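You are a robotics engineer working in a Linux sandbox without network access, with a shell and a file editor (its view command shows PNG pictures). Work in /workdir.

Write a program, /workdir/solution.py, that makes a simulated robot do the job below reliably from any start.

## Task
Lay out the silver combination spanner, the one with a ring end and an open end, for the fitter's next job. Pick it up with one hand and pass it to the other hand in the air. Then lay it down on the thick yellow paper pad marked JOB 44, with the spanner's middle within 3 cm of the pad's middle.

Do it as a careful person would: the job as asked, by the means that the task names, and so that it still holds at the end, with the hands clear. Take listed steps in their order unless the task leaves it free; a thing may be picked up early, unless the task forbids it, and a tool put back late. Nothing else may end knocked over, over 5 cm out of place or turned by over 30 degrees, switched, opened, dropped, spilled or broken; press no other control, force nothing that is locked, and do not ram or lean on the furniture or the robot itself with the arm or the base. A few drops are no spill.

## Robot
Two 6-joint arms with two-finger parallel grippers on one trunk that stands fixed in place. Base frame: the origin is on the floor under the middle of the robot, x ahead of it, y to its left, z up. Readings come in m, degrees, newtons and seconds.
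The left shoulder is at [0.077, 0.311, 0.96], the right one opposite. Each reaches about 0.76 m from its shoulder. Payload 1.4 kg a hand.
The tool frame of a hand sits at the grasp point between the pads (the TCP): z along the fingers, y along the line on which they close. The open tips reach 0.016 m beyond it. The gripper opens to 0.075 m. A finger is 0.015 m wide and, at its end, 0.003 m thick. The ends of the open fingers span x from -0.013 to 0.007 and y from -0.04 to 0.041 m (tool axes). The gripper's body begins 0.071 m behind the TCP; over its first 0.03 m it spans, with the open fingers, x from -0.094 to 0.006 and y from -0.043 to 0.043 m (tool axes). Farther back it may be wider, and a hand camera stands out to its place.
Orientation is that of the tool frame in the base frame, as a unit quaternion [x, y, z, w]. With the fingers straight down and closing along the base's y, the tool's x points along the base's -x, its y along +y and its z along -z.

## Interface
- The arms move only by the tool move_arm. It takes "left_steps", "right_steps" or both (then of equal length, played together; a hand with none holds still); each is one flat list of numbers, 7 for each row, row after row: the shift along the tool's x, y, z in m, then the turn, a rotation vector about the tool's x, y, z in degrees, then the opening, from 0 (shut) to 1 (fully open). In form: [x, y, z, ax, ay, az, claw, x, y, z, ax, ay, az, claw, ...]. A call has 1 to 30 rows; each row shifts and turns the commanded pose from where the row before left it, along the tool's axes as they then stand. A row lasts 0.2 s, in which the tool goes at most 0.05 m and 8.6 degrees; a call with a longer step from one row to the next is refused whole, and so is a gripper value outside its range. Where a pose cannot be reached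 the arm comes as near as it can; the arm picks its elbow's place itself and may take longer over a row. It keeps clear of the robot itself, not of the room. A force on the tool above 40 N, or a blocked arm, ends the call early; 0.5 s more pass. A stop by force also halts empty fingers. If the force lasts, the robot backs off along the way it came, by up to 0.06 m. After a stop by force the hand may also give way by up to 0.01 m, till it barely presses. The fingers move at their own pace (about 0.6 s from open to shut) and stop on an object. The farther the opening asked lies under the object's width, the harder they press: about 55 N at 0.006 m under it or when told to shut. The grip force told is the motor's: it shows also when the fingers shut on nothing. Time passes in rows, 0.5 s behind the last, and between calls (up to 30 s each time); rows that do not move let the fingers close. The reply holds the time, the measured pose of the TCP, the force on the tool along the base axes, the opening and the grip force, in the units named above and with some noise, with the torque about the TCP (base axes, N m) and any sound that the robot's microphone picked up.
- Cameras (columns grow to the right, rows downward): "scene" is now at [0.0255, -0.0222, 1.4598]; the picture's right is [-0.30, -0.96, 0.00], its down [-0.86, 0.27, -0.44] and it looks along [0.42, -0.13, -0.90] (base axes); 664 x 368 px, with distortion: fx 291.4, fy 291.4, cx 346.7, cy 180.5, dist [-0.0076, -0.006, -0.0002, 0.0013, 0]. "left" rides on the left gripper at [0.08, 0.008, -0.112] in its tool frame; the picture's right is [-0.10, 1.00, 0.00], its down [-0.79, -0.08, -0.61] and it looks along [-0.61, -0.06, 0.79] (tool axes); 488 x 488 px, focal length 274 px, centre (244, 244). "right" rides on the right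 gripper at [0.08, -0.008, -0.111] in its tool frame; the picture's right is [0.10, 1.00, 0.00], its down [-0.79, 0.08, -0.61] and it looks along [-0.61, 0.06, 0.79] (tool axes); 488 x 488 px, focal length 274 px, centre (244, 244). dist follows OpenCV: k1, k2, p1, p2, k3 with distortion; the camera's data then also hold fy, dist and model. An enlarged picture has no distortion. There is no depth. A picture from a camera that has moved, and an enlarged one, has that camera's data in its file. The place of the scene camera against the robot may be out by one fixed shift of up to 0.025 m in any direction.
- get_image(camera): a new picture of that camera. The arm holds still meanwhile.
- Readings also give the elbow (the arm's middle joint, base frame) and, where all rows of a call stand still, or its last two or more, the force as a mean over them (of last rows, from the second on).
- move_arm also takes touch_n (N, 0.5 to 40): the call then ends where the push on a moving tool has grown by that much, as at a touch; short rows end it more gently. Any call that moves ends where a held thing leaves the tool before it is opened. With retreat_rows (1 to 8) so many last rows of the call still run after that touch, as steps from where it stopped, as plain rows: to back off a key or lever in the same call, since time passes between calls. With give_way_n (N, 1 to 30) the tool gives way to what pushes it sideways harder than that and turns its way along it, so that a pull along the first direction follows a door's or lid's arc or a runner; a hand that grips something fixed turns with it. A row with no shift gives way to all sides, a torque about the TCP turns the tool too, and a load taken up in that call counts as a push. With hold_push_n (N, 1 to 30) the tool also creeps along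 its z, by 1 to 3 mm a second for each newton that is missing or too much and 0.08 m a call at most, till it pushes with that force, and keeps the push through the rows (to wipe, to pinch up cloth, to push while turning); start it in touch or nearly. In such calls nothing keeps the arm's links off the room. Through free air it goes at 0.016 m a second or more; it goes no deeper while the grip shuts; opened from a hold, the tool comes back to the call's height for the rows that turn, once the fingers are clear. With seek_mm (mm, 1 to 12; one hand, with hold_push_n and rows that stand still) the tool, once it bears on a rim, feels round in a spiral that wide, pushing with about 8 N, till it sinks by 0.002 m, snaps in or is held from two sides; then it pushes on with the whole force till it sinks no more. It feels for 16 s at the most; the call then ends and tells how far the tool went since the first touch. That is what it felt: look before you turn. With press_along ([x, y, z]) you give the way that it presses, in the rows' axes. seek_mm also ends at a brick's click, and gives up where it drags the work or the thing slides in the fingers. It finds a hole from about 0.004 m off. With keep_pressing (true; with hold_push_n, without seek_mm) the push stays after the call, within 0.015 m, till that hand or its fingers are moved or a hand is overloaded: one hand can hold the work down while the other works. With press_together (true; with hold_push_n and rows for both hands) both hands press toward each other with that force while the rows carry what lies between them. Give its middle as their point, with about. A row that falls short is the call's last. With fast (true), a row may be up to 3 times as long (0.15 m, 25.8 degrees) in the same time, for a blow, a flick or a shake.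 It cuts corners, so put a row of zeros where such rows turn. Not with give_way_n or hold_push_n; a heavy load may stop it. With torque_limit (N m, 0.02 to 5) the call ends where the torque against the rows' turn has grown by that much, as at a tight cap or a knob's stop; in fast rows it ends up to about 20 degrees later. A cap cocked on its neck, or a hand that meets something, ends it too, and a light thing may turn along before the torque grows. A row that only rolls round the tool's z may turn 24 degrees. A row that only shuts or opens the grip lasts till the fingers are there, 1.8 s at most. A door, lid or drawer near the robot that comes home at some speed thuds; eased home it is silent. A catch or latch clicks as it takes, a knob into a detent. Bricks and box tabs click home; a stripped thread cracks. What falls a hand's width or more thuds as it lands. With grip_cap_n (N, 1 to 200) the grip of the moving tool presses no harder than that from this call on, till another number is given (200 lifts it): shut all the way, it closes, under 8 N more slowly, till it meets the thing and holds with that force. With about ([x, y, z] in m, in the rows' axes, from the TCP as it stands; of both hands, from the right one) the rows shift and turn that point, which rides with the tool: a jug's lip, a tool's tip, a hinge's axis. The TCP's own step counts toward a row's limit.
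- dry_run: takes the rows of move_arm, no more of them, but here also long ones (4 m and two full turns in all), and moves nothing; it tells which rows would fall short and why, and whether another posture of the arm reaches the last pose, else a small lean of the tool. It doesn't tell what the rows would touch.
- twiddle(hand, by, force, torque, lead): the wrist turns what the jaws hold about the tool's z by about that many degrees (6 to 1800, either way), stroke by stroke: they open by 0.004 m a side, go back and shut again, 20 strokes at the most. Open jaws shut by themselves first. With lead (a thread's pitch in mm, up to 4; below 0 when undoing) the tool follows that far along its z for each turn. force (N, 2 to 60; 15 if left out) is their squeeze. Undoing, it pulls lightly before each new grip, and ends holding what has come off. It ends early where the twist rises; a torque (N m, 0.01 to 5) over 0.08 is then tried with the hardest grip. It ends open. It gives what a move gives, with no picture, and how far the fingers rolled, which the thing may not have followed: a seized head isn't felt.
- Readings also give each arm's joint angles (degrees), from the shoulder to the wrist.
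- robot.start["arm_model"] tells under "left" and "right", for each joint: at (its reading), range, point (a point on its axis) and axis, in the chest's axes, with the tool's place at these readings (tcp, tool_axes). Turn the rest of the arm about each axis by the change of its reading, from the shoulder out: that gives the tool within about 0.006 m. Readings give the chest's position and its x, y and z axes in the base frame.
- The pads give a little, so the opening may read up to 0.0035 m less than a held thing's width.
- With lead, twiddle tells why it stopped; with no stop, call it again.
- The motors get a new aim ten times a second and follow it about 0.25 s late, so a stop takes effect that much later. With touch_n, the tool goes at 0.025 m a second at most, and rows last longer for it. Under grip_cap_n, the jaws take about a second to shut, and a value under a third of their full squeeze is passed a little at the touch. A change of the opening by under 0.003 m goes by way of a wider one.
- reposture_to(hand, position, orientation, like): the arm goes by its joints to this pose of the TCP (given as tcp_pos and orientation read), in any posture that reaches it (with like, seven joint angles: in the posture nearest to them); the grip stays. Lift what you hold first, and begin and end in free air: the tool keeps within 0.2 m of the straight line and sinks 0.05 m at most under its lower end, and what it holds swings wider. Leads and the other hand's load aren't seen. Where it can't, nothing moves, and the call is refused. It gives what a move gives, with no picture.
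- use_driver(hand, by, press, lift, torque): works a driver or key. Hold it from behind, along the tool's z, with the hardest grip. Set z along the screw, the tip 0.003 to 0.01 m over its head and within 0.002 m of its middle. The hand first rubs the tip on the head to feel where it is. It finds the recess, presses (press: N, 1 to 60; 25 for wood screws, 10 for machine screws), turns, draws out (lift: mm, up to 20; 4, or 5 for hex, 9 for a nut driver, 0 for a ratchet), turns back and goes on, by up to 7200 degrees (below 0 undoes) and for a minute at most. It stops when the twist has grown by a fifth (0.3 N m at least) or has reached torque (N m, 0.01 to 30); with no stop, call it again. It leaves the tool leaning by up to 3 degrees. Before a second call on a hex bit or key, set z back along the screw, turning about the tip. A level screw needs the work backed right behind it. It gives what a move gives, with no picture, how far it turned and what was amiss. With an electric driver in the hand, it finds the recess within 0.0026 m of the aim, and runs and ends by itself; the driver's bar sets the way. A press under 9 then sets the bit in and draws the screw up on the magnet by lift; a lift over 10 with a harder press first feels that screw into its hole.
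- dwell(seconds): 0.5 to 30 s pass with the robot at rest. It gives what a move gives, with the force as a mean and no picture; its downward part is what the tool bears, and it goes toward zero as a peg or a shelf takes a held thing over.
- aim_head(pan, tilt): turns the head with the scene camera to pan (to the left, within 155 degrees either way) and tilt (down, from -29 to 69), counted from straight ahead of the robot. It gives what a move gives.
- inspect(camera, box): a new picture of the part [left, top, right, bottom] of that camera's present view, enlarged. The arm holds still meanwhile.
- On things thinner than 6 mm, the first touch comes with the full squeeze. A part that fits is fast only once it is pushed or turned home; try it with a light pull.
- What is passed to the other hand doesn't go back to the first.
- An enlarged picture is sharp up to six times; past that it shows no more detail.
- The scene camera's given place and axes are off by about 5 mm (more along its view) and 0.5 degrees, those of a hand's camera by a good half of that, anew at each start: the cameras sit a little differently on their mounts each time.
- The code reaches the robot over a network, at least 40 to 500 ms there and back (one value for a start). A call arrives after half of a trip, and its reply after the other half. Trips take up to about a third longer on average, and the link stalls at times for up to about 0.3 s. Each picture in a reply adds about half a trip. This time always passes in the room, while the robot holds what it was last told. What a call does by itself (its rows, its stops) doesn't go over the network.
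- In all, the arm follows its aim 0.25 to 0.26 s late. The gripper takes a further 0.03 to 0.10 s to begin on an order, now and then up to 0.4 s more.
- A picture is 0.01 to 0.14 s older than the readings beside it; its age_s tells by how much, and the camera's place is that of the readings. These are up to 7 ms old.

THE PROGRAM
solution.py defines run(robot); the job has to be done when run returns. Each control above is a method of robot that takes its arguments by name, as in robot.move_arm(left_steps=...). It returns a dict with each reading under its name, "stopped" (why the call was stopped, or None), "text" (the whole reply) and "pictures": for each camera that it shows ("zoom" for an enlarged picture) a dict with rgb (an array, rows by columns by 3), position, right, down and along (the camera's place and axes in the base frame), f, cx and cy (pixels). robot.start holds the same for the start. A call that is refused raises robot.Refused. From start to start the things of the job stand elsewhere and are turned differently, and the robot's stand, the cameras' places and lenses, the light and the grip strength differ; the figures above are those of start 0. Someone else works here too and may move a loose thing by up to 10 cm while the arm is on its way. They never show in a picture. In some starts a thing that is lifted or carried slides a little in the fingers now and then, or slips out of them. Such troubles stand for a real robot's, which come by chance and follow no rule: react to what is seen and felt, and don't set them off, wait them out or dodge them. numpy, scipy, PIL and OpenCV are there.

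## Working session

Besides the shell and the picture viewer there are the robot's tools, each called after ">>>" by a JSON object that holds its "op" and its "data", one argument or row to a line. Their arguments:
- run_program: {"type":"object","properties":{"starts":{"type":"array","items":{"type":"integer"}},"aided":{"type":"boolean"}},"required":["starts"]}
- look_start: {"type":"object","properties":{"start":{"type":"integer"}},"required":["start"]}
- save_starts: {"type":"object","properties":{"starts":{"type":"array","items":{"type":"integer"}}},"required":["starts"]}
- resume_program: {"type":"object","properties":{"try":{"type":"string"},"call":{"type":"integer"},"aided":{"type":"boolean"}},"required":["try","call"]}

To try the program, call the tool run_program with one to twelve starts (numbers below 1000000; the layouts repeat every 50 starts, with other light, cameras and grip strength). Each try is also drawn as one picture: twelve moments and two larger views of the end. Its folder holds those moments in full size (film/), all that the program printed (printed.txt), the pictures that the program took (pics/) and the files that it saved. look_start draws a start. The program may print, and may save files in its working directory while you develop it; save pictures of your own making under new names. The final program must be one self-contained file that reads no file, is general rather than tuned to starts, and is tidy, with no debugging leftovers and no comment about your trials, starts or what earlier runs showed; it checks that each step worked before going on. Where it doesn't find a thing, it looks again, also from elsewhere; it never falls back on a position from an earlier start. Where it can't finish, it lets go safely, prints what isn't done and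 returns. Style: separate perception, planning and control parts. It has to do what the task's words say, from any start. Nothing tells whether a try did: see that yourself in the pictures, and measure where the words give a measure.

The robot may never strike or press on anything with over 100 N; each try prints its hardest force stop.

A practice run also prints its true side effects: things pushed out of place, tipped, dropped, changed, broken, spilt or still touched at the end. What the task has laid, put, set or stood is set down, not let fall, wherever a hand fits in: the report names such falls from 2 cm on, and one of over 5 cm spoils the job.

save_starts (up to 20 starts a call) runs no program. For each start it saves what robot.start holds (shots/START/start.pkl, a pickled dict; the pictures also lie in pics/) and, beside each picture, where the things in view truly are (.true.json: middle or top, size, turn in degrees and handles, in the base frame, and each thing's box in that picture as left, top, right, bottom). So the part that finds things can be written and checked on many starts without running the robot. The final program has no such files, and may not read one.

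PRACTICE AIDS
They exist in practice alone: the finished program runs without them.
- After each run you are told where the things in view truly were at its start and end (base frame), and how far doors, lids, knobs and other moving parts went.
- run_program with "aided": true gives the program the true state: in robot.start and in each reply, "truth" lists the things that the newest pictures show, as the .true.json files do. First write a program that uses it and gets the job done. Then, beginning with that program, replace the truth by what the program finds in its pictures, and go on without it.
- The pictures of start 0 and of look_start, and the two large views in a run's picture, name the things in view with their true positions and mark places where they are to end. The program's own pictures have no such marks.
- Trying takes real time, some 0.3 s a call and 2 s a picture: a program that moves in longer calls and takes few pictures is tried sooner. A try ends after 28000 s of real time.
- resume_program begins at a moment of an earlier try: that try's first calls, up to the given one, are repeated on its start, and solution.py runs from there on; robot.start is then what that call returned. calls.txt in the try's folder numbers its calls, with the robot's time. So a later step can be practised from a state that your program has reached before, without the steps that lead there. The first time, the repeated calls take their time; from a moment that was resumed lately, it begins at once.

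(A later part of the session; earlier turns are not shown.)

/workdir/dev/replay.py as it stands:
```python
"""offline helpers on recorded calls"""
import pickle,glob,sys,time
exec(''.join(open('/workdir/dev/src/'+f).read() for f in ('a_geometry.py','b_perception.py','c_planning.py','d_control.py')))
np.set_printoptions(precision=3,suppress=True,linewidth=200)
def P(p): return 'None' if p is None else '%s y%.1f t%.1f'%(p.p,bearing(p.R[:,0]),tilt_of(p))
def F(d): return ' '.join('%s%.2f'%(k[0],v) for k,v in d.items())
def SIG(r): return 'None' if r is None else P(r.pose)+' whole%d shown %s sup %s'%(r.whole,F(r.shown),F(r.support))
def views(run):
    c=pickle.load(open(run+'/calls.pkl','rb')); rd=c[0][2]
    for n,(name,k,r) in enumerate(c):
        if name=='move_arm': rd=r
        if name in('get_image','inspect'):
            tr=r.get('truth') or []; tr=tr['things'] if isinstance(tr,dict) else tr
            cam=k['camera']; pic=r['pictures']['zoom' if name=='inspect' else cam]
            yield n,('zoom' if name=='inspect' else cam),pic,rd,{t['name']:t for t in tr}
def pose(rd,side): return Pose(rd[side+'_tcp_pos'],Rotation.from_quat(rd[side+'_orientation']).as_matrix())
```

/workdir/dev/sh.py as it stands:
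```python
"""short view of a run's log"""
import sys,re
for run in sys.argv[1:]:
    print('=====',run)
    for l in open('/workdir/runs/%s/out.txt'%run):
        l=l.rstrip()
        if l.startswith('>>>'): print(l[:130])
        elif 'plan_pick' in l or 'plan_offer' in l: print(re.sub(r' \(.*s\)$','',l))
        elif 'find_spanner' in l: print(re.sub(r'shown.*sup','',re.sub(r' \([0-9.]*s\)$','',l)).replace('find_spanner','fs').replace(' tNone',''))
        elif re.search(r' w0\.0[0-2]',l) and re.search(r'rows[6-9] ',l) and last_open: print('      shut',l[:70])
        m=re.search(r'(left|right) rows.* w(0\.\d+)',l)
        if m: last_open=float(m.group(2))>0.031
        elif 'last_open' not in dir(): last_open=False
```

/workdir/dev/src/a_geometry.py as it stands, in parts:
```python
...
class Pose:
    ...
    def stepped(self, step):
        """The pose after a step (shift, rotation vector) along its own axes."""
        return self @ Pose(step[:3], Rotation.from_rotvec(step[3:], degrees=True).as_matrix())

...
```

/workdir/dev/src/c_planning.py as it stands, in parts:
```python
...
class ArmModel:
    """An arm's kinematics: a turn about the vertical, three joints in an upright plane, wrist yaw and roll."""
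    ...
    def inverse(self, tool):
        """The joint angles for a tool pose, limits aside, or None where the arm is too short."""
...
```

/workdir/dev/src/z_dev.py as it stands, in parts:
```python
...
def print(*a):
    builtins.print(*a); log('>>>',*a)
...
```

>>> {"op": "run_program", "data": {
  "starts": [1,2,3,4,5,7],
  "aided": true
}}

```text
start 1: the program ran to its end; ended at 872 s after 361 calls; force stops 1, the hardest at 40 N; side effects: none; picture: runs/016_start1/film.png
truly, at the start (base frame, m): spanner middle [0.58, 0.1, 0.792], turned -90.0 degrees; job card pad middle [0.64, -0.232, 0.764], turned -108.0 degrees; sponge middle [0.5, 0.72, 0.776]; nut driver middle [0.55, 0.283, 0.775], turned -90.0 degrees; sanding block middle [0.58, 0.1, 0.775], turned -90.0 degrees; wire brush middle [0.645, 0.8, 0.78], turned -88.0 degrees
truly, at the end (base frame, m): spanner middle [0.617, -0.323, 0.768], turned -81.0 degrees; job card pad middle [0.645, -0.227, 0.764], turned -108.0 degrees; sponge middle [0.5, 0.72, 0.776]; nut driver middle [0.55, 0.283, 0.775], turned -90.0 degrees
truly, parts that move: gauge slider slides from 0 (shut) to 98 (open) mm: 0 at the start, 0 to 0 on the way, 0 at the end; other half of the number five blank turns from 0 (shut) to 90 (open) degrees: -0 at the start, -0 to -0 on the way, -0 at the end; bend key slides from 0 (shut) to 5 (open) mm: -0 at the start, -0 to -0 on the way, -0 at the end; parts scale tare button slides from 0 (shut) to 2 (open) mm: -0 at the start, -0 to -0 on the way, -0 at the end
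scenario {'l': 'offer', 'r': '0.05'}
Setback: rehearsed drop.
Setback: rehearsed drop.
Setback: the right fingers did not shut on the spanner.
Setback: the right fingers did not shut on the spanner.
Setback: the right arm's move ended early: stopped in row 13 (right hand): the held thing left the tool; the commanded pose is now the measured one.
Setback: the right arm's move ended early: stopped in row 18 (right hand): the force on the tool passed its limit at 40 N (the readings are from after the stop); the commanded pose is now the measured one.
Setback: the hand's camera doesn't show the whole spanner.
Setback: the hand's camera doesn't show the whole spanner.
Setback: the hand's camera doesn't show the whole spanner.
Setback: the hand's camera doesn't show the whole spanner.
Setback: the hand's camera doesn't show the whole spanner.
Setback: the right arm's move ended early: stopped in row 8 (right hand): the held thing left the tool; the commanded pose is now the measured one.
Setback: the spanner could not be brought over the pad.
Setback: the spanner could not be brought over the pad.
Setback: the spanner could not be brought over the pad.
Setback: the spanner could not be brought over the pad.
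Setback: the spanner could not be brought over the pad.
Setback: the spanner could not be brought over the pad.
Not done: the spanner is not known to lie on the middle of the pad.

start 2: the program ran to its end; ended at 168 s after 72 calls; force stops 0; side effects: none; picture: runs/016_start2/film.png
truly, at the start (base frame, m): spanner middle [0.53, 0.1, 0.792], turned -90.0 degrees; job card pad middle [0.416, -0.132, 0.764], turned -100.0 degrees; nut driver middle [0.473, 0.38, 0.775], turned -90.0 degrees; sponge middle [0.45, 0.72, 0.776]; sanding block middle [0.53, 0.1, 0.775], turned -90.0 degrees
truly, at the end (base frame, m): spanner middle [0.42, -0.135, 0.771], turned -93.0 degrees; job card pad middle [0.422, -0.136, 0.764], turned -100.0 degrees; nut driver middle [0.473, 0.38, 0.775], turned -90.0 degrees; sponge middle [0.45, 0.72, 0.776]
truly, parts that move: gauge slider slides from 0 (shut) to 98 (open) mm: 0 at the start, 0 to 0 on the way, 0 at the end
scenario {'l': '0,-0.07,0', 'r': '1'}
Setback: rehearsed drop.
Setback: rehearsed drop.
The spanner's middle lies 0.2 cm from the pad's.
Done: the spanner was passed from the left hand to the right and lies on the pad.

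start 3: the program ran to its end; ended at 197 s after 81 calls; force stops 0; side effects: none; picture: runs/016_start3/film.png
truly, at the start (base frame, m): spanner middle [0.63, 0.1, 0.792], turned -90.0 degrees; job card pad middle [0.654, -0.258, 0.764], turned 13.0 degrees; sponge middle [0.55, 0.72, 0.776]; nut driver middle [0.6, 0.323, 0.775], turned -90.0 degrees; sanding block middle [0.63, 0.1, 0.775], turned -90.0 degrees
truly, at the end (base frame, m): spanner middle [0.662, -0.263, 0.77], turned -118.0 degrees; job card pad middle [0.654, -0.258, 0.764], turned 14.0 degrees; nut driver middle [0.6, 0.323, 0.775], turned -90.0 degrees; sponge middle [0.55, 0.72, 0.776]
truly, parts that move: gauge slider slides from 0 (shut) to 98 (open) mm: 0 at the start, 0 to 0 on the way, 0 at the end; parts scale tare button slides from 0 (shut) to 2 (open) mm: -0 at the start, -0 to -0 on the way, -0 at the end; bend key slides from 0 (shut) to 5 (open) mm: -0 at the start, -0 to -0 on the way, -0 at the end; control switch turns from -45 (shut) to 45 (open) degrees: 45 at the start, 45 to 45 on the way, 45 at the end
scenario {'l': '-0.035,-0.02,0', 'r': '0.6'}
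Setback: rehearsed drop.
Setback: the spanner is not under the hand.
Setback: rehearsed drop.
The spanner's middle lies 0.8 cm from the pad's.
Done: the spanner was passed from the left hand to the right and lies on the pad.

start 4: the program ran to its end; ended at 655 s after 274 calls; force stops 0; side effects: none; picture: runs/016_start4/film.png
truly, at the start (base frame, m): spanner middle [0.58, 0.1, 0.792], turned -90.0 degrees; job card pad middle [0.671, -0.022, 0.764], turned 90.0 degrees; sanding block middle [0.58, 0.1, 0.775], turned -90.0 degrees; nut driver middle [0.55, 0.445, 0.775], turned -90.0 degrees
truly, at the end (base frame, m): spanner middle [0.627, -0.108, 0.764], turned 100.0 degrees; job card pad middle [0.675, -0.025, 0.764], turned 87.0 degrees; nut driver middle [0.55, 0.445, 0.775], turned -90.0 degrees; sponge middle [0.5, 0.72, 0.776]
truly, parts that move: gauge slider slides from 0 (shut) to 98 (open) mm: 0 at the start, 0 to 0 on the way, 0 at the end; other half of the number five blank turns from 0 (shut) to 90 (open) degrees: -0 at the start, -0 to -0 on the way, -0 at the end; parts scale tare button slides from 0 (shut) to 2 (open) mm: -0 at the start, -0 to -0 on the way, -0 at the end
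scenario {'l': '0.04,0,0', 'r': '0.8'}
Setback: rehearsed drop.
Setback: rehearsed drop.
Setback: the spanner is not under the hand.
Setback: the spanner could not be brought over the pad.
Setback: the spanner could not be brought over the pad.
Setback: the spanner could not be brought over the pad.
Setback: the spanner could not be brought over the pad.
Setback: the spanner could not be brought over the pad.
Setback: the spanner could not be brought over the pad.
Not done: the spanner is not known to lie on the middle of the pad.

start 5: the program ran to its end; ended at 187 s after 74 calls; force stops 0; side effects: none; picture: runs/016_start5/film.png
truly, at the start (base frame, m): spanner middle [0.58, 0.15, 0.792], turned -90.0 degrees; job card pad middle [0.577, -0.122, 0.764], turned 129.0 degrees; sponge middle [0.5, 0.77, 0.776]
truly, at the end (base frame, m): spanner middle [0.576, -0.117, 0.77], turned -102.0 degrees; job card pad middle [0.571, -0.119, 0.764], turned 130.0 degrees; sponge middle [0.5, 0.77, 0.776]; nut driver middle [0.657, 0.43, 0.775], turned -90.0 degrees
truly, parts that move: gauge slider slides from 0 (shut) to 98 (open) mm: 0 at the start, 0 to 0 on the way, 0 at the end; parts scale tare button slides from 0 (shut) to 2 (open) mm: -0 at the start, -0 to -0 on the way, -0 at the end
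scenario {'l': '-0.03,-0.05,15', 'r': '1'}
Setback: rehearsed drop.
Setback: rehearsed drop.
The spanner's middle lies 0.3 cm from the pad's.
Done: the spanner was passed from the left hand to the right and lies on the pad.

start 7: the program ran to its end; ended at 176 s after 69 calls; force stops 0; side effects: none; picture: runs/016_start7/film.png
truly, at the start (base frame, m): spanner middle [0.58, 0.05, 0.792], turned -90.0 degrees; job card pad middle [0.456, -0.048, 0.764], turned -86.0 degrees; nut driver middle [0.443, 0.33, 0.775], turned -90.0 degrees; sanding block middle [0.58, 0.05, 0.775], turned -90.0 degrees
truly, at the end (base frame, m): spanner middle [0.465, -0.041, 0.77], turned -89.0 degrees; job card pad middle [0.459, -0.047, 0.764], turned -87.0 degrees; nut driver middle [0.443, 0.33, 0.775], turned -90.0 degrees; sponge middle [0.5, 0.67, 0.776]
truly, parts that move: gauge slider slides from 0 (shut) to 98 (open) mm: 0 at the start, 0 to 0 on the way, 0 at the end
scenario {'l': '0,0,0', 'r': '0.5'}
Setback: rehearsed drop.
Setback: rehearsed drop.
The spanner's middle lies 0.7 cm from the pad's.
Done: the spanner was passed from the left hand to the right and lies on the pad.
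```

```bash
cd /workdir && python3 dev/sh.py 016_start1 | head -75 | cut -c1-170
```

```text
===== 016_start1
>>> scenario {'l': 'offer', 'r': '0.05'}
    fs [0.585 0.098 0.809] y-89.4 t-2.5 up1.00 whole1  h0.80 r0.94 s0.79 | true [0.58  0.1   0.792] y-90 t2
    plan_pick place -0.077 f1 p26 r2.5 sk0 rest0
    fs [0.577 0.096 0.794] y-91.6 t-1.6 up1.00 whole1  h0.90 r0.91 s1.00 | true [0.58  0.1   0.792] y-90 t2
    plan_pick place -0.077 f1 p26 r2.5 sk0 rest0
      shut #14 t32.4 left rows7 [0.579 0.173 0.797] w0.0183 F [-2. -0.  0.] [ 2. 
    plan_offer [ 0.515 -0.06   0.84 ] y-90.0 t0.0 up1.00
>>> Setback: rehearsed drop.
    fs [ 0.514 -0.052  0.788] y-85.9 t-5.4 up1.00 whole1  h0.75 r0.88 s0.72 | true [ 0.516 -0.051  0.764] y-87 t1
    plan_pick place -0.077 f1 p20 r5.0 sk-8 rest1
    fs [ 0.513 -0.055  0.764] y-88.8 t-2.4 up1.00 whole1  h0.90 r0.88 s1.00 | true [ 0.516 -0.051  0.764] y-87 t1
    plan_pick place -0.077 f1 p20 r5.0 sk0 rest1
      shut #31 t74.6 left rows7 [0.52  0.025 0.779] w0.0183 F [-4.  1.  4.] [ 21.
    plan_offer [ 0.515 -0.04   0.84 ] y-90.0 t-0.0 up1.00
    fs [ 0.518 -0.03   0.849] y-90.8 t-8.4 up0.99 whole1  h0.61 r0.67 s0.99 | true [ 0.516 -0.038  0.839] y-89 t3
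      shut #41 t93.1 right rows8 [ 0.515 -0.045  0.849] w0.0137 F [-3. -1.  1.] [
>>> Setback: rehearsed drop.
    fs [ 0.528 -0.044  0.791] y-73.1 t-3.3 up1.00 whole1  h0.70 r0.87 s0.84 | true [ 0.531 -0.042  0.764] y-74 t1
    plan_pick place 0.000 f-1 p26 r0.0 sk0 rest1
    fs [ 0.539 -0.033  0.776] y-75.6 t-3.8 up1.00 whole1  h0.90 r0.92 s1.00 | true [ 0.531 -0.042  0.764] y-74 t1
    plan_pick place 0.000 f-1 p26 r2.5 sk0 rest1
      shut #59 t134.6 right rows7 [ 0.54  -0.032  0.791] w0.0000 F [3. 0. 1.] [17
>>> Setback: the right fingers did not shut on the spanner.
    fs [ 0.523 -0.045  0.79 ] y-72.3 t-3.3 up1.00 whole1  h0.69 r0.87 s0.85 | true [ 0.526 -0.043  0.764] y-73 t1
    plan_pick place -0.020 f-1 p26 r0.0 sk0 rest1
    fs [ 0.532 -0.034  0.775] y-74.6 t-4.2 up1.00 whole1  h0.90 r0.93 s1.00 | true [ 0.526 -0.043  0.764] y-73 t1
    plan_pick place -0.020 f-1 p26 r2.5 sk0 rest1
      shut #72 t168.1 right rows7 [ 0.53  -0.013  0.795] w0.0001 F [-2. -1.  2.] 
>>> Setback: the right fingers did not shut on the spanner.
    fs [ 0.523 -0.045  0.79 ] y-72.4 t-3.3 up1.00 whole1  h0.69 r0.86 s0.85 | true [ 0.526 -0.043  0.764] y-73 t1
    plan_pick place 0.020 f-1 p26 r0.0 sk0 rest1
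    fs [ 0.532 -0.034  0.774] y-74.7 t-4.5 up1.00 whole1  h0.88 r0.95 s1.00 | true [ 0.526 -0.043  0.764] y-73 t1
    plan_pick place 0.020 f-1 p26 r2.5 sk0 rest1
      shut #85 t203.8 right rows7 [ 0.538 -0.055  0.782] w0.0133 F [-3. -1.  3.] 
>>> Setback: the right arm's move ended early: stopped in row 13 (right hand): the held thing left the tool; the commanded pose is
    fs [ 0.604 -0.139  0.757] y-77.4 t7.3 up0.99 whole1  h0.77 r0.79 s1.00 | true [ 0.579 -0.132  0.768] y-71 t21
    plan_pick place -0.077 f-1 p14 r10.0 sk0 rest1
    fs [ 0.585 -0.124  0.78 ] y-72.5 t-1.8 up1.00 whole1  h0.82 r0.90 s0.95 | true [ 0.579 -0.132  0.768] y-71 t21
    plan_pick place 0.020 f1 p20 r12.5 sk0 rest0
    fs [ 0.583 -0.12   0.778] y-72.6 t-2.2 up1.00 whole1  h0.84 r0.86 s0.98 | true [ 0.579 -0.132  0.768] y-71 t21
    plan_pick place -0.077 f-1 p26 r7.5 sk0 rest1
>>> Setback: the right arm's move ended early: stopped in row 18 (right hand): the force on the tool passed its limit at 40 N (the
    fs [ 0.604 -0.139  0.757] y-77.4 t7.3 up0.99 whole1  h0.77 r0.79 s1.00 | true [ 0.579 -0.132  0.768] y-71 t21
    plan_pick place -0.077 f-1 p14 r10.0 sk0 rest1
    fs [ 0.586 -0.124  0.78 ] y-72.5 t-2.5 up1.00 whole1  h0.82 r0.91 s0.94 | true [ 0.579 -0.132  0.768] y-71 t21
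    plan_pick place 0.020 f1 p20 r12.5 sk0 rest0
    fs [ 0.584 -0.119  0.78 ] y-73.1 t-0.2 up1.00 whole1  h0.81 r0.88 s0.99 | true [ 0.579 -0.132  0.768] y-71 t21
    plan_pick place 0.020 f-1 p20 r12.5 sk0 rest0
    fs [ 0.585 -0.129  0.787] y-71.4 t-8.5 up0.99 whole1  h0.82 r0.85 s0.99 | true [ 0.579 -0.132  0.768] y-71 t21
    plan_pick place 0.020 f1 p26 r10.0 sk0 rest0
    fs [ 0.586 -0.119  0.782] y-73.2 t0.4 up1.00 whole1  h0.83 r0.88 s0.99 | true [ 0.579 -0.132  0.768] y-71 t21
    plan_pick place 0.020 f-1 p20 r12.5 sk0 rest0
>>> Setback: the hand's camera doesn't show the whole spanner.
    fs [ 0.604 -0.139  0.757] y-77.4 t7.3 up0.99 whole1  h0.77 r0.79 s1.00 | true [ 0.579 -0.132  0.768] y-71 t21
    plan_pick place -0.077 f-1 p14 r10.0 sk0 rest1
    fs [ 0.587 -0.125  0.78 ] y-72.6 t-2.1 up1.00 whole1  h0.82 r0.91 s0.97 | true [ 0.579 -0.132  0.768] y-71 t21
    plan_pick place 0.020 f1 p20 r12.5 sk0 rest0
    fs [ 0.585 -0.118  0.78 ] y-73.0 t-0.4 up1.00 whole1  h0.81 r0.88 s0.99 | true [ 0.579 -0.132  0.768] y-71 t21
    plan_pick place 0.020 f-1 p20 r12.5 sk0 rest0
    fs [ 0.585 -0.129  0.787] y-71.3 t-8.4 up0.99 whole1  h0.82 r0.85 s1.00 | true [ 0.579 -0.132  0.768] y-71 t21
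    plan_pick place 0.020 f1 p26 r10.0 sk0 rest0
    fs [ 0.585 -0.119  0.783] y-73.3 t0.8 up1.00 whole1  h0.83 r0.87 s0.99 | true [ 0.579 -0.132  0.768] y-71 t21
    plan_pick place 0.020 f-1 p20 r12.5 sk0 rest0
>>> Setback: the hand's camera doesn't show the whole spanner.
    fs [ 0.604 -0.139  0.757] y-77.4 t7.3 up0.99 whole1  h0.77 r0.79 s1.00 | true [ 0.579 -0.132  0.768] y-71 t21
    plan_pick place -0.077 f-1 p14 r10.0 sk0 rest1
    fs [ 0.586 -0.124  0.779] y-72.5 t-2.6 up1.00 whole1  h0.80 r0.91 s0.95 | true [ 0.579 -0.132  0.768] y-71 t21
    plan_pick place 0.020 f1 p20 r12.5 sk0 rest0
    fs [ 0.584 -0.119  0.781] y-73.1 t0.1 up1.00 whole1  h0.83 r0.90 s0.99 | true [ 0.579 -0.132  0.768] y-71 t21
    plan_pick place 0.020 f-1 p20 r12.5 sk0 rest0
    fs [ 0.585 -0.129  0.787] y-71.3 t-8.8 up0.99 whole1  h0.82 r0.88 s0.99 | true [ 0.579 -0.132  0.768] y-71 t21
    plan_pick place 0.020 f1 p26 r10.0 sk0 rest0
    fs [ 0.585 -0.12   0.782] y-73.3 t0.8 up1.00 whole1  h0.84 r0.87 s0.99 | true [ 0.579 -0.132  0.768] y-71 t21
    plan_pick place 0.020 f-1 p20 r12.5 sk0 rest0Exception ignored on flushing sys.stdout:
BrokenPipeError: [Errno 32] Broken pipe
```

```bash
cd /workdir && python3 dev/sh.py 016_start4 | head -40 | cut -c1-170; grep -n "plan_lay" runs/016_start4/out.txt | head -5 | cut -c1-200
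```

```text
===== 016_start4
>>> scenario {'l': '0.04,0,0', 'r': '0.8'}
    fs [0.578 0.089 0.798] y-89.5 t-0.9 up1.00 whole1  h0.77 r0.94 s0.76 | true [0.58  0.1   0.792] y-90 t2
    plan_pick place -0.077 f1 p26 r0.0 sk0 rest0
    fs [0.579 0.096 0.795] y-89.9 t0.1 up1.00 whole1  h0.87 r0.85 s1.00 | true [0.58  0.1   0.792] y-90 t2
    plan_pick place -0.077 f1 p26 r0.0 sk0 rest0
      shut #14 t37.8 left rows7 [0.578 0.176 0.795] w0.0179 F [ 5. -0.  1.] [ 1. 
>>> Setback: rehearsed drop.
    fs None | true [0.617 0.101 0.764] y-92 t179
    fs None | true [0.617 0.101 0.764] y-92 t179
    fs None | true [0.617 0.101 0.764] y-92 t179
    fs None | true [0.617 0.101 0.764] y-92 t179
    fs None | true [0.617 0.101 0.764] y-92 t179
    fs None | true [0.617 0.101 0.764] y-92 t179
    fs None | true [0.617 0.101 0.764] y-92 t179
    fs None | true [0.617 0.101 0.764] y-92 t179
    fs None | true [0.617 0.101 0.764] y-92 t179
    fs [0.618 0.096 0.77 ] y-90.1 t-2.1 up-1.00 whole1  h0.84 r0.94 s0.63 | true [0.617 0.101 0.764] y-92 t179
    plan_pick place -0.077 f1 p20 r10.0 sk0 rest1
    fs [0.618 0.096 0.766] y-90.4 t-0.8 up-1.00 whole1  h0.88 r0.82 s0.99 | true [0.617 0.101 0.764] y-92 t179
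    plan_pick place -0.077 f1 p20 r10.0 sk0 rest1
      shut #47 t125.2 left rows7 [0.622 0.181 0.784] w0.0179 F [-0.  2.  5.] [ 2.
    plan_offer [ 0.508 -0.04   0.84 ] y-90.0 t0.0 up1.00
    fs [ 0.508 -0.032  0.831] y-94.5 t-7.9 up-0.99 whole1  h0.65 r0.65 s0.99 | true [ 0.503 -0.035  0.82 ] y-91 t174
      shut #57 t148.6 right rows8 [ 0.505 -0.04   0.833] w0.0125 F [-4. -1.  0.] 
>>> Setback: rehearsed drop.
    fs [ 0.604 -0.038  0.77 ] y-108.6 t-1.0 up-1.00 whole1  h0.70 r0.83 s0.68 | true [ 0.605 -0.027  0.764] y-110 t179
    plan_pick place 0.072 f-1 p20 r0.0 sk8 rest1
    fs [ 0.608 -0.023  0.774] y-112.4 t-7.0 up-0.99 whole1  h0.86 r0.85 s1.00 | true [ 0.605 -0.027  0.764] y-110 t179
    plan_pick place 0.072 f-1 p14 r0.0 sk16 rest1
>>> Setback: the spanner is not under the hand.
    fs [ 0.565 -0.086  0.772] y-109.7 t-1.0 up-1.00 whole1  h0.71 r0.91 s0.65 | true [ 0.566 -0.075  0.764] y-111 t179
    plan_pick place 0.040 f-1 p20 r0.0 sk8 rest1
    fs [ 0.571 -0.071  0.773] y-114.1 t-7.3 up-0.99 whole1  h0.87 r0.90 s0.99 | true [ 0.566 -0.075  0.764] y-111 t179
    plan_pick place 0.040 f1 p0 r5.0 sk0 rest1
    fs [ 0.562 -0.071  0.757] y-114.2 t-6.9 up-0.99 whole1  h0.90 r0.76 s1.00 | true [ 0.566 -0.075  0.764] y-111 t179
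    plan_pick place 0.072 f1 p0 r2.5 sk0 rest1
      shut #88 t243.0 right rows7 [ 0.533 -0.144  0.775] w0.0285 F [-8. -2.  4.] 
>>> Setback: the spanner could not be brought over the pad.
>>> Setback: the spanner could not be brought over the pad.
94:    plan_lay [ 0.665 -0.024  0.779] y-95.0 t-0.0 up0.91 tcp [ 0.663 -0.032  0.782] (1.1s)
146:    plan_lay [ 0.663 -0.035  0.766] y-90.0 t0.0 up0.85 tcp [ 0.654 -0.11   0.782] (1.9s)
153:    plan_lay [ 0.665 -0.035  0.771] y-90.0 t0.0 up0.85 tcp [ 0.656 -0.11   0.786] (1.6s)
160:    plan_lay [ 0.667 -0.036  0.769] y-85.0 t0.0 up0.85 tcp [ 0.664 -0.111  0.785] (1.3s)
172:    plan_lay [ 0.668 -0.026  0.771] y125.0 t0.0 up0.85 tcp [0.617 0.029 0.786] (1.7s)
```

```bash
cd /workdir && grep -n -A9 "^#5[0-9] get_image" runs/016_start1/out.txt | sed -n '12,30p' | cut -c1-150; echo ...; awk '/^#8[1-9] |^#9[0-9] |^#10[0-9] /' runs/016_start1/out.txt | cut -c1-150; echo; sed -n '146,200p' runs/016_start4/out.txt | grep -v "track_sp" | cut -c1-175 | head -40
```

```text
95->>> Setback: the right fingers did not shut on the spanner.
96-#60 t135.8 right rows2 [ 0.54  -0.032  0.79 ] w0.0151 F [-4. -2.  1.] [17. 69.  0. 49. 55. 64. 94.]  
97-#61 t137.9 right rows8 [ 0.537 -0.032  0.857] w0.0151 F [-3. -2. -2.] [18. 66.  0. 39. 69. 64. 94.]  
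98-#62 t142.5 right rows20 [ 0.27  -0.449  0.978] w0.0752 F [ 3. -1.  1.] [-31.   5.   0. 100.  75.  90. -30.]  
...
#81 get_image {'camera': 'right'}
#82 t198.9 right rows2 [ 0.534 -0.058  0.808] w0.0350 F [ 4.  0. -1.] [15. 68.  0. 47. 63. 64. 90.]  
#83 t199.9 right rows2 [ 0.535 -0.057  0.807] w0.0350 F [-8. -2.  2.] [15. 68.  0. 47. 62. 64. 90.]  
#84 t201.5 right rows5 [ 0.538 -0.055  0.782] w0.0350 F [-2. -2.  2.] [15. 70.  0. 48. 58. 64. 90.]  
#85 t203.8 right rows7 [ 0.538 -0.055  0.782] w0.0133 F [-3. -1.  3.] [15. 70.  0. 48. 58. 64. 90.]  
#86 t206.0 right rows8 [ 0.534 -0.056  0.835] w0.0133 F [-2. -1. -3.] [15. 68.  0. 41. 70. 64. 90.]  
#87 t207.2 right rows3 [ 0.534 -0.055  0.85 ] w0.0133 F [-4. -1. -3.] [15. 67.  0. 39. 72. 64. 90.]  
#88 t210.3 right rows17 [ 0.613 -0.19   0.843] w0.0003 F [-4. -0. -0.] [  0.  67.   0.  41.  64.  65. 100.] stopped in row 13 (right hand): the held t
#89 t211.5 right rows2 [ 0.614 -0.189  0.846] w0.0150 F [-5. -1.  0.] [  0.  67.   0.  40.  64.  65. 100.]  
#90 t212.7 right rows3 [ 0.611 -0.188  0.861] w0.0150 F [-4. -0. -1.] [  0.  66.   0.  38.  67.  65. 100.]  
#91 t217.1 right rows19 [ 0.274 -0.45   0.978] w0.0750 F [ 4. -0.  1.] [-30.   6.   0.  99.  75.  90. -31.]  
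#92 inspect {'camera': 'scene', 'box': [210, 100, 507, 265]}
#93 inspect {'camera': 'scene', 'box': [325, 145, 453, 216]}
#94 t231.6 right rows17 [ 0.581 -0.142  0.865] w0.0750 F [-2. -1.  0.] [ 8. 58.  0. 49. 61. 75. 85.]  
#95 get_image {'camera': 'right'}
#96 t240.7 right rows30 [ 0.554 -0.129  0.87 ] w0.0750 F [ 5.  3. -0.] [ 30.  62.   0.  40.  71. 110. -66.]  
#97 t241.8 right rows3 [ 0.559 -0.121  0.87 ] w0.0750 F [7. 5. 0.] [ 31.  62.   0.  42.  69. 112. -76.]  
#98 get_image {'camera': 'right'}
#99 t248.2 right rows30 [ 0.558 -0.133  0.854] w0.0750 F [ 5.  1. -2.] [17. 68.  0. 28. 71. 86.  2.] stopped in row 18 (right hand): the force on the 
#100 t252.3 right rows18 [ 0.273 -0.453  0.993] w0.0750 F [ 3. -3.  2.] [-31.   5.   0.  96.  78.  89. -31.]  
#101 inspect {'camera': 'scene', 'box': [210, 100, 507, 265]}
#102 inspect {'camera': 'scene', 'box': [325, 145, 453, 216]}
#103 t266.6 right rows17 [ 0.582 -0.144  0.879] w0.0750 F [-6. -1. -1.] [ 8. 57.  0. 47. 63. 75. 85.]  
#104 get_image {'camera': 'right'}
#105 t275.8 right rows30 [ 0.556 -0.13   0.887] w0.0750 F [11.  6.  1.] [ 29.  62.   0.  37.  73. 110. -66.]  
#106 t277.0 right rows3 [ 0.558 -0.122  0.88 ] w0.0750 F [8. 7. 1.] [ 31.  62.   0.  40.  71. 112. -76.]  
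#107 get_image {'camera': 'right'}
#108 t285.6 right rows30 [ 0.559 -0.135  0.884] w0.0750 F [3. 1. 1.] [ 8. 58.  0. 45. 68. 70. 74.]  
#109 t286.5 right rows2 [ 0.563 -0.135  0.882] w0.0750 F [7. 2. 0.] [ 7. 58.  0. 46. 67. 69. 79.]  

    plan_lay [ 0.663 -0.035  0.766] y-90.0 t0.0 up0.85 tcp [ 0.654 -0.11   0.782] (1.9s)
#91 t252.2 right rows12 [ 0.65  -0.113  0.831] w0.0285 F [-8. -4.  0.] [ 25.  70.   0.  37.  45. 102. -69.]  
#92 get_image {'camera': 'right'}
    find_pad None | true [ 0.675 -0.025  0.764] y87 t0 (0.4s)
#93 inspect {'camera': 'scene', 'box': [215, 102, 502, 261]}
    find_pad [ 0.677 -0.035  0.772] y87.2 t-0.3 up1.00 whole1 shown f1.00 l1.00 r1.00 t1.00 sup f0.79 l0.38 r0.74 t1.00 | true [ 0.675 -0.025  0.764] y87 t0 (1.0s)
    plan_lay [ 0.665 -0.035  0.771] y-90.0 t0.0 up0.85 tcp [ 0.656 -0.11   0.786] (1.6s)
#94 t258.0 right rows2 [ 0.646 -0.114  0.822] w0.0285 F [ 8.  4. -1.] [ 25.  70.   0.  39.  44. 102. -69.]  
#95 get_image {'camera': 'right'}
    find_pad None | true [ 0.675 -0.025  0.764] y87 t0 (0.5s)
#96 inspect {'camera': 'scene', 'box': [215, 102, 502, 261]}
    find_pad [ 0.678 -0.035  0.771] y87.7 t-0.3 up1.00 whole1 shown f1.00 l1.00 r1.00 t1.00 sup f0.57 l0.20 r0.69 t0.90 | true [ 0.675 -0.025  0.764] y87 t0 (0.7s)
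    plan_lay [ 0.667 -0.036  0.769] y-85.0 t0.0 up0.85 tcp [ 0.664 -0.111  0.785] (1.3s)
#97 t263.4 right rows2 [ 0.653 -0.112  0.821] w0.0284 F [14.  7. -2.] [ 24.  69.   0.  40.  42. 100. -74.]  
#98 get_image {'camera': 'right'}
    find_pad None | true [ 0.675 -0.025  0.764] y87 t0 (0.4s)
#99 inspect {'camera': 'scene', 'box': [215, 102, 502, 261]}
    find_pad None | true [ 0.675 -0.025  0.764] y87 t0 (0.8s)
#100 t272.8 right rows30 [ 0.613 -0.059  0.898] w0.0284 F [-8. -1. -3.] [15. 61.  0. 42. 52. 72. 90.]  
#101 t274.2 right rows3 [ 0.619 -0.06   0.903] w0.0284 F [-1.  0. -2.] [ 14.  60.   0.  44.  51.  69. 101.]  
#102 get_image {'camera': 'right'}
    find_pad [ 0.683 -0.017  0.772] y82.7 t2.0 up1.00 whole1 shown f0.70 l0.22 r1.00 t0.78 sup f1.00 l0.06 r1.00 t1.00 | true [ 0.675 -0.025  0.764] y87 t0 (0.7s)
    plan_lay [ 0.668 -0.026  0.771] y125.0 t0.0 up0.85 tcp [0.617 0.029 0.786] (1.7s)
#103 t280.6 right rows9 [0.605 0.022 0.835] w0.0284 F [-8. -4.  0.] [25. 68.  0. 41. 41. 84. 82.]  
#104 get_image {'camera': 'right'}
    find_pad None | true [ 0.675 -0.025  0.764] y87 t0 (0.4s)
#105 inspect {'camera': 'scene', 'box': [215, 102, 502, 261]}
    find_pad None | true [ 0.675 -0.025  0.764] y87 t0 (0.7s)
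#106 t285.3 right rows7 [ 0.624 -0.043  0.9  ] w0.0284 F [-1. -0. -2.] [ 16.  64.   0.  36.  54.  70. 103.]  
#107 get_image {'camera': 'right'}
    find_pad [ 0.679 -0.02   0.778] y83.1 t2.0 up1.00 whole1 shown f0.55 l0.25 r1.00 t0.62 sup f1.00 l0.89 r0.99 t0.99 | true [ 0.675 -0.025  0.764] y87 t0 (0.7s)
    plan_lay [ 0.663 -0.028  0.776] y120.0 t0.0 up0.85 tcp [0.618 0.032 0.792] (1.5s)
#108 t290.9 right rows9 [0.61  0.028 0.842] w0.0284 F [-8. -5. -0.] [26. 68.  0. 39. 42. 88. 87.]  
#109 get_image {'camera': 'right'}
    find_pad None | true [ 0.675 -0.025  0.764] y87 t0 (0.3s)
#110 inspect {'camera': 'scene', 'box': [215, 102, 502, 261]}
    find_pad None | true [ 0.675 -0.025  0.764] y87 t0 (0.6s)
#111 t295.1 right rows7 [ 0.619 -0.044  0.903] w0.0284 F [ 6.  3. -1.] [ 16.  61.   0.  41.  52.  70. 103.]  
#112 get_image {'camera': 'right'}
    find_pad [ 0.678 -0.019  0.778] y83.4 t2.3 up1.00 whole1 shown f0.55 l0.22 r1.00 t0.64 sup f1.00 l1.00 r0.99 t1.00 | true [ 0.675 -0.025  0.764] y87 t0 (0.6s)
```

```bash
cd /workdir && cat > dev/t17.py <<'E'
exec(open('/workdir/dev/replay.py').read())
def commands(run):
    c=pickle.load(open(run+'/calls.pkl','rb')); cmd={s:pose(c[0][2],s) for s in ('left','right')}
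    M={s:ArmModel(c[0][2],s) for s in cmd}
    for n,(name,k,r) in enumerate(c):
        if name!='move_arm': continue
        s='left' if 'left_steps' in k else 'right'; rows=np.reshape(k[s+'_steps'],(-1,7)); way=[cmd[s]]
        for row in rows: way.append(way[-1].stepped(row[:6]))
        cmd[s]=way[-1]
        if r['stopped']: cmd={t:pose(r,t) for t in cmd}
        yield n,s,M[s],way,r,rows
if __name__=='__main__':
  for n,s,M,way,r,rows in commands('runs/016_start1'):
    if n in (99,):
        for w in way[::2]: 
            q=M.inverse(w); print(n,w.p,None if q is None else q.round())
        print(r['text'][:400])
    if n in (56,57,58,69,70,71,82,83,84,28,29,30): print(n,s,'cmd',way[-1].p,'meas',pose(r,s).p,r[s+'_wrist_force'])
E
python3 dev/t17.py
```

```text
28 left cmd [0.512 0.027 0.799] meas [0.507 0.025 0.797] [-2.4, 1.0, -0.2]
29 left cmd [0.517 0.028 0.792] meas [0.515 0.026 0.799] [-4.8, 1.5, 1.1]
30 left cmd [0.517 0.028 0.761] meas [0.518 0.026 0.78 ] [-4.8, 1.0, 4.7]
56 right cmd [ 0.535 -0.035  0.81 ] meas [ 0.531 -0.038  0.8  ] [8.5, 1.9, -1.4]
57 right cmd [ 0.538 -0.032  0.813] meas [ 0.536 -0.034  0.805] [3.7, 1.2, -1.1]
58 right cmd [ 0.538 -0.032  0.787] meas [ 0.54  -0.032  0.792] [3.0, -0.2, 1.5]
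69 right cmd [ 0.522 -0.016  0.81 ] meas [ 0.518 -0.019  0.8  ] [8.6, 2.7, -0.9]
70 right cmd [ 0.526 -0.013  0.811] meas [ 0.523 -0.017  0.803] [6.0, 1.8, -1.4]
71 right cmd [ 0.526 -0.013  0.787] meas [ 0.531 -0.013  0.797] [0.5, -0.4, 2.1]
82 right cmd [ 0.535 -0.056  0.809] meas [ 0.534 -0.058  0.808] [3.5, 0.1, -0.8]
83 right cmd [ 0.536 -0.054  0.803] meas [ 0.535 -0.057  0.807] [-7.8, -1.6, 1.9]
84 right cmd [ 0.536 -0.054  0.774] meas [ 0.538 -0.055  0.782] [-1.8, -1.6, 2.0]
99 [ 0.561 -0.121  0.878] [ 31.  62.  40.  70. 112. -76.]
99 [ 0.556 -0.13   0.878] [ 29.  63.  38.  73. 109. -66.]
99 [ 0.55  -0.137  0.878] [ 27.  63.  35.  75. 106. -56.]
99 [ 0.544 -0.143  0.878] [ 26.  63.  33.  76. 103. -47.]
99 [ 0.539 -0.146  0.878] [ 24.  65.  30.  79.  99. -37.]
99 [ 0.534 -0.148  0.878] [ 22.  65.  28.  80.  96. -27.]
99 [ 0.53  -0.148  0.878] [ 20.  66.  26.  81.  93. -17.]
99 [ 0.528 -0.147  0.877] [19. 67. 24. 83. 90. -8.]
99 [ 0.527 -0.145  0.877] [17. 66. 25. 82. 86.  2.]
99 [ 0.527 -0.143  0.877] [15. 66. 25. 82. 83. 12.]
99 [ 0.53  -0.141  0.877] [13. 66. 26. 81. 80. 21.]
99 [ 0.534 -0.14   0.877] [12. 65. 30. 79. 77. 31.]
99 [ 0.539 -0.139  0.877] [10. 65. 31. 78. 73. 41.]
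99 [ 0.547 -0.14   0.877] [ 8. 65. 33. 76. 70. 51.]
99 [ 0.555 -0.142  0.876] [ 7. 64. 36. 74. 67. 60.]
99 [ 0.565 -0.147  0.876] [ 5. 64. 38. 72. 63. 70.]
time: 248.2
left_tcp_pos: [0.2728, 0.4681, 0.9796]
left_orientation: [0.001, 1.0, -0.003, -0.002]
left_wrist_force: [0.8, 1.0, 0.2]
left_ft_torque: [-0.04, -0.01, -0.02]
left_grip_width: 0.0748
left_grip_force: 0.1
left_joint angles: [-33.3, 7.9, 0.0, 96.3, 76.1, 89.9, -33.3]
left_elbow: [0.1075, 0.332, 1.2226]
right_tcp_pos: [0.5582, -0.133, 0.8536]
right_orientation: [-0.13, 0.984, 0.051, 0.108]
```

```bash
cd /workdir && awk '/^#6[4-9] /,/^#7[6] /' runs/016_start4/out.txt | cut -c1-165 | head -34; echo; grep -B9 -A3 "not under" runs/016_start3/out.txt | cut -c1-175
```

```text
#64 t164.2 right rows4 [ 0.625 -0.035  0.85 ] w0.0148 F [ 0.  0. -3.] [ 17.  64.   0.  49.  41.  71. 112.]  
#65 t165.6 right rows3 [ 0.625 -0.035  0.862] w0.0148 F [ 1.  0. -2.] [ 16.  63.   0.  47.  43.  71. 112.]  
#66 t170.6 right rows21 [ 0.273 -0.448  0.977] w0.0749 F [ 4. -2.  1.] [-30.   5.   0. 100.  75.  90. -30.]  
#67 aim_head {'pan': 0, 'tilt': 52}
#68 get_image {'camera': 'scene'}
#69 inspect {'camera': 'scene', 'box': [215, 102, 502, 261]}
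    find_pad [ 0.675 -0.035  0.775] y87.2 t-0.4 up1.00 whole1 shown f1.00 l1.00 r1.00 t1.00 sup f1.00 l0.99 r0.99 t1.00 | true [ 0.675 -0.025  0.764] y87 t0 (0.9s)
#70 inspect {'camera': 'scene', 'box': [295, 144, 419, 212]}
    find_spanner [ 0.604 -0.038  0.77 ] y-108.6 t-1.0 up-1.00 whole1 shown h1.00 r1.00 s1.00 sup h0.70 r0.83 s0.68 | true [ 0.605 -0.027  0.764] y-110 t179 (0.8s)
    find_cork 454 [0.57  0.096 0.79 ] (0.1s)
    plan_pick place 0.072 f-1 p20 r0.0 sk8 rest1 (0.4s)
#71 t188.8 right rows20 [ 0.589 -0.047  0.869] w0.0749 F [2. 1. 0.] [ 17.  64.   0.  38.  63.  74. 110.]  
#72 get_image {'camera': 'right'}
    find_spanner [ 0.608 -0.023  0.774] y-112.4 t-7.0 up-0.99 whole1 shown h1.00 r1.00 s1.00 sup h0.86 r0.85 s1.00 | true [ 0.605 -0.027  0.764] y-110 t179 (1.9s)
    find_cork 78 [0.584 0.069 0.79 ] | true [0.569 0.103 0.775] y-93 t0 (0.0s)
    plan_pick place 0.072 f-1 p14 r0.0 sk16 rest1 (1.1s)
#73 t194.6 right rows7 [ 0.574 -0.093  0.788] w0.0498 F [ 4.  1. -1.] [ 12.  65.   0.  54.  53.  72. 110.]  
#74 get_image {'camera': 'right'}
    track_spanner None | true [ 0.566 -0.075  0.764] y-111 t179 (0.4s)
>>> Setback: the spanner is not under the hand.
#75 t197.7 right rows7 [ 0.577 -0.093  0.854] w0.0498 F [-1. -0. -2.] [ 12.  62.   0.  46.  65.  72. 110.]  
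#76 t202.3 right rows19 [ 0.274 -0.449  0.979] w0.0751 F [ 4. -0.  1.] [-30.   6.   0.  99.  76.  90. -30.]  

    plan_pick place -0.077 f1 p26 r2.5 sk0 rest1 (0.2s)
#25 t62.2 left rows19 [0.581 0.111 0.875] w0.0746 F [-11.   2.  -0.] [  9.  60.   0.  47.  63.  66. 100.]  
#26 get_image {'camera': 'left'}
    find_spanner [0.575 0.089 0.758] y-85.8 t-6.8 up0.99 whole1 shown h1.00 r1.00 s1.00 sup h0.88 r0.89 s1.00 | true [0.579 0.091 0.764] y-90 t1 (1.9s)
    find_cork 369 [0.623 0.105 0.79 ] | true [0.63  0.1   0.775] y-90 t0 (0.0s)
    plan_pick place -0.077 f1 p20 r0.0 sk0 rest1 (0.2s)
#27 t66.7 left rows8 [0.569 0.166 0.799] w0.0414 F [ 2. -1.  1.] [ 4. 62.  0. 57. 57. 70. 99.]  
#28 get_image {'camera': 'left'}
    track_spanner None | true [0.526 0.05  0.764] y-88 t1 (0.4s)
>>> Setback: the spanner is not under the hand.
#29 t69.3 left rows7 [0.567 0.167 0.857] w0.0414 F [ 1. -0. -2.] [ 4. 60.  0. 48. 70. 70. 98.]  
#30 t73.5 left rows18 [0.274 0.469 0.98 ] w0.0742 F [4. 2. 2.] [-33.   8.   0.  96.  76.  90. -33.]  
#31 inspect {'camera': 'scene', 'box': [218, 104, 497, 259]}
```

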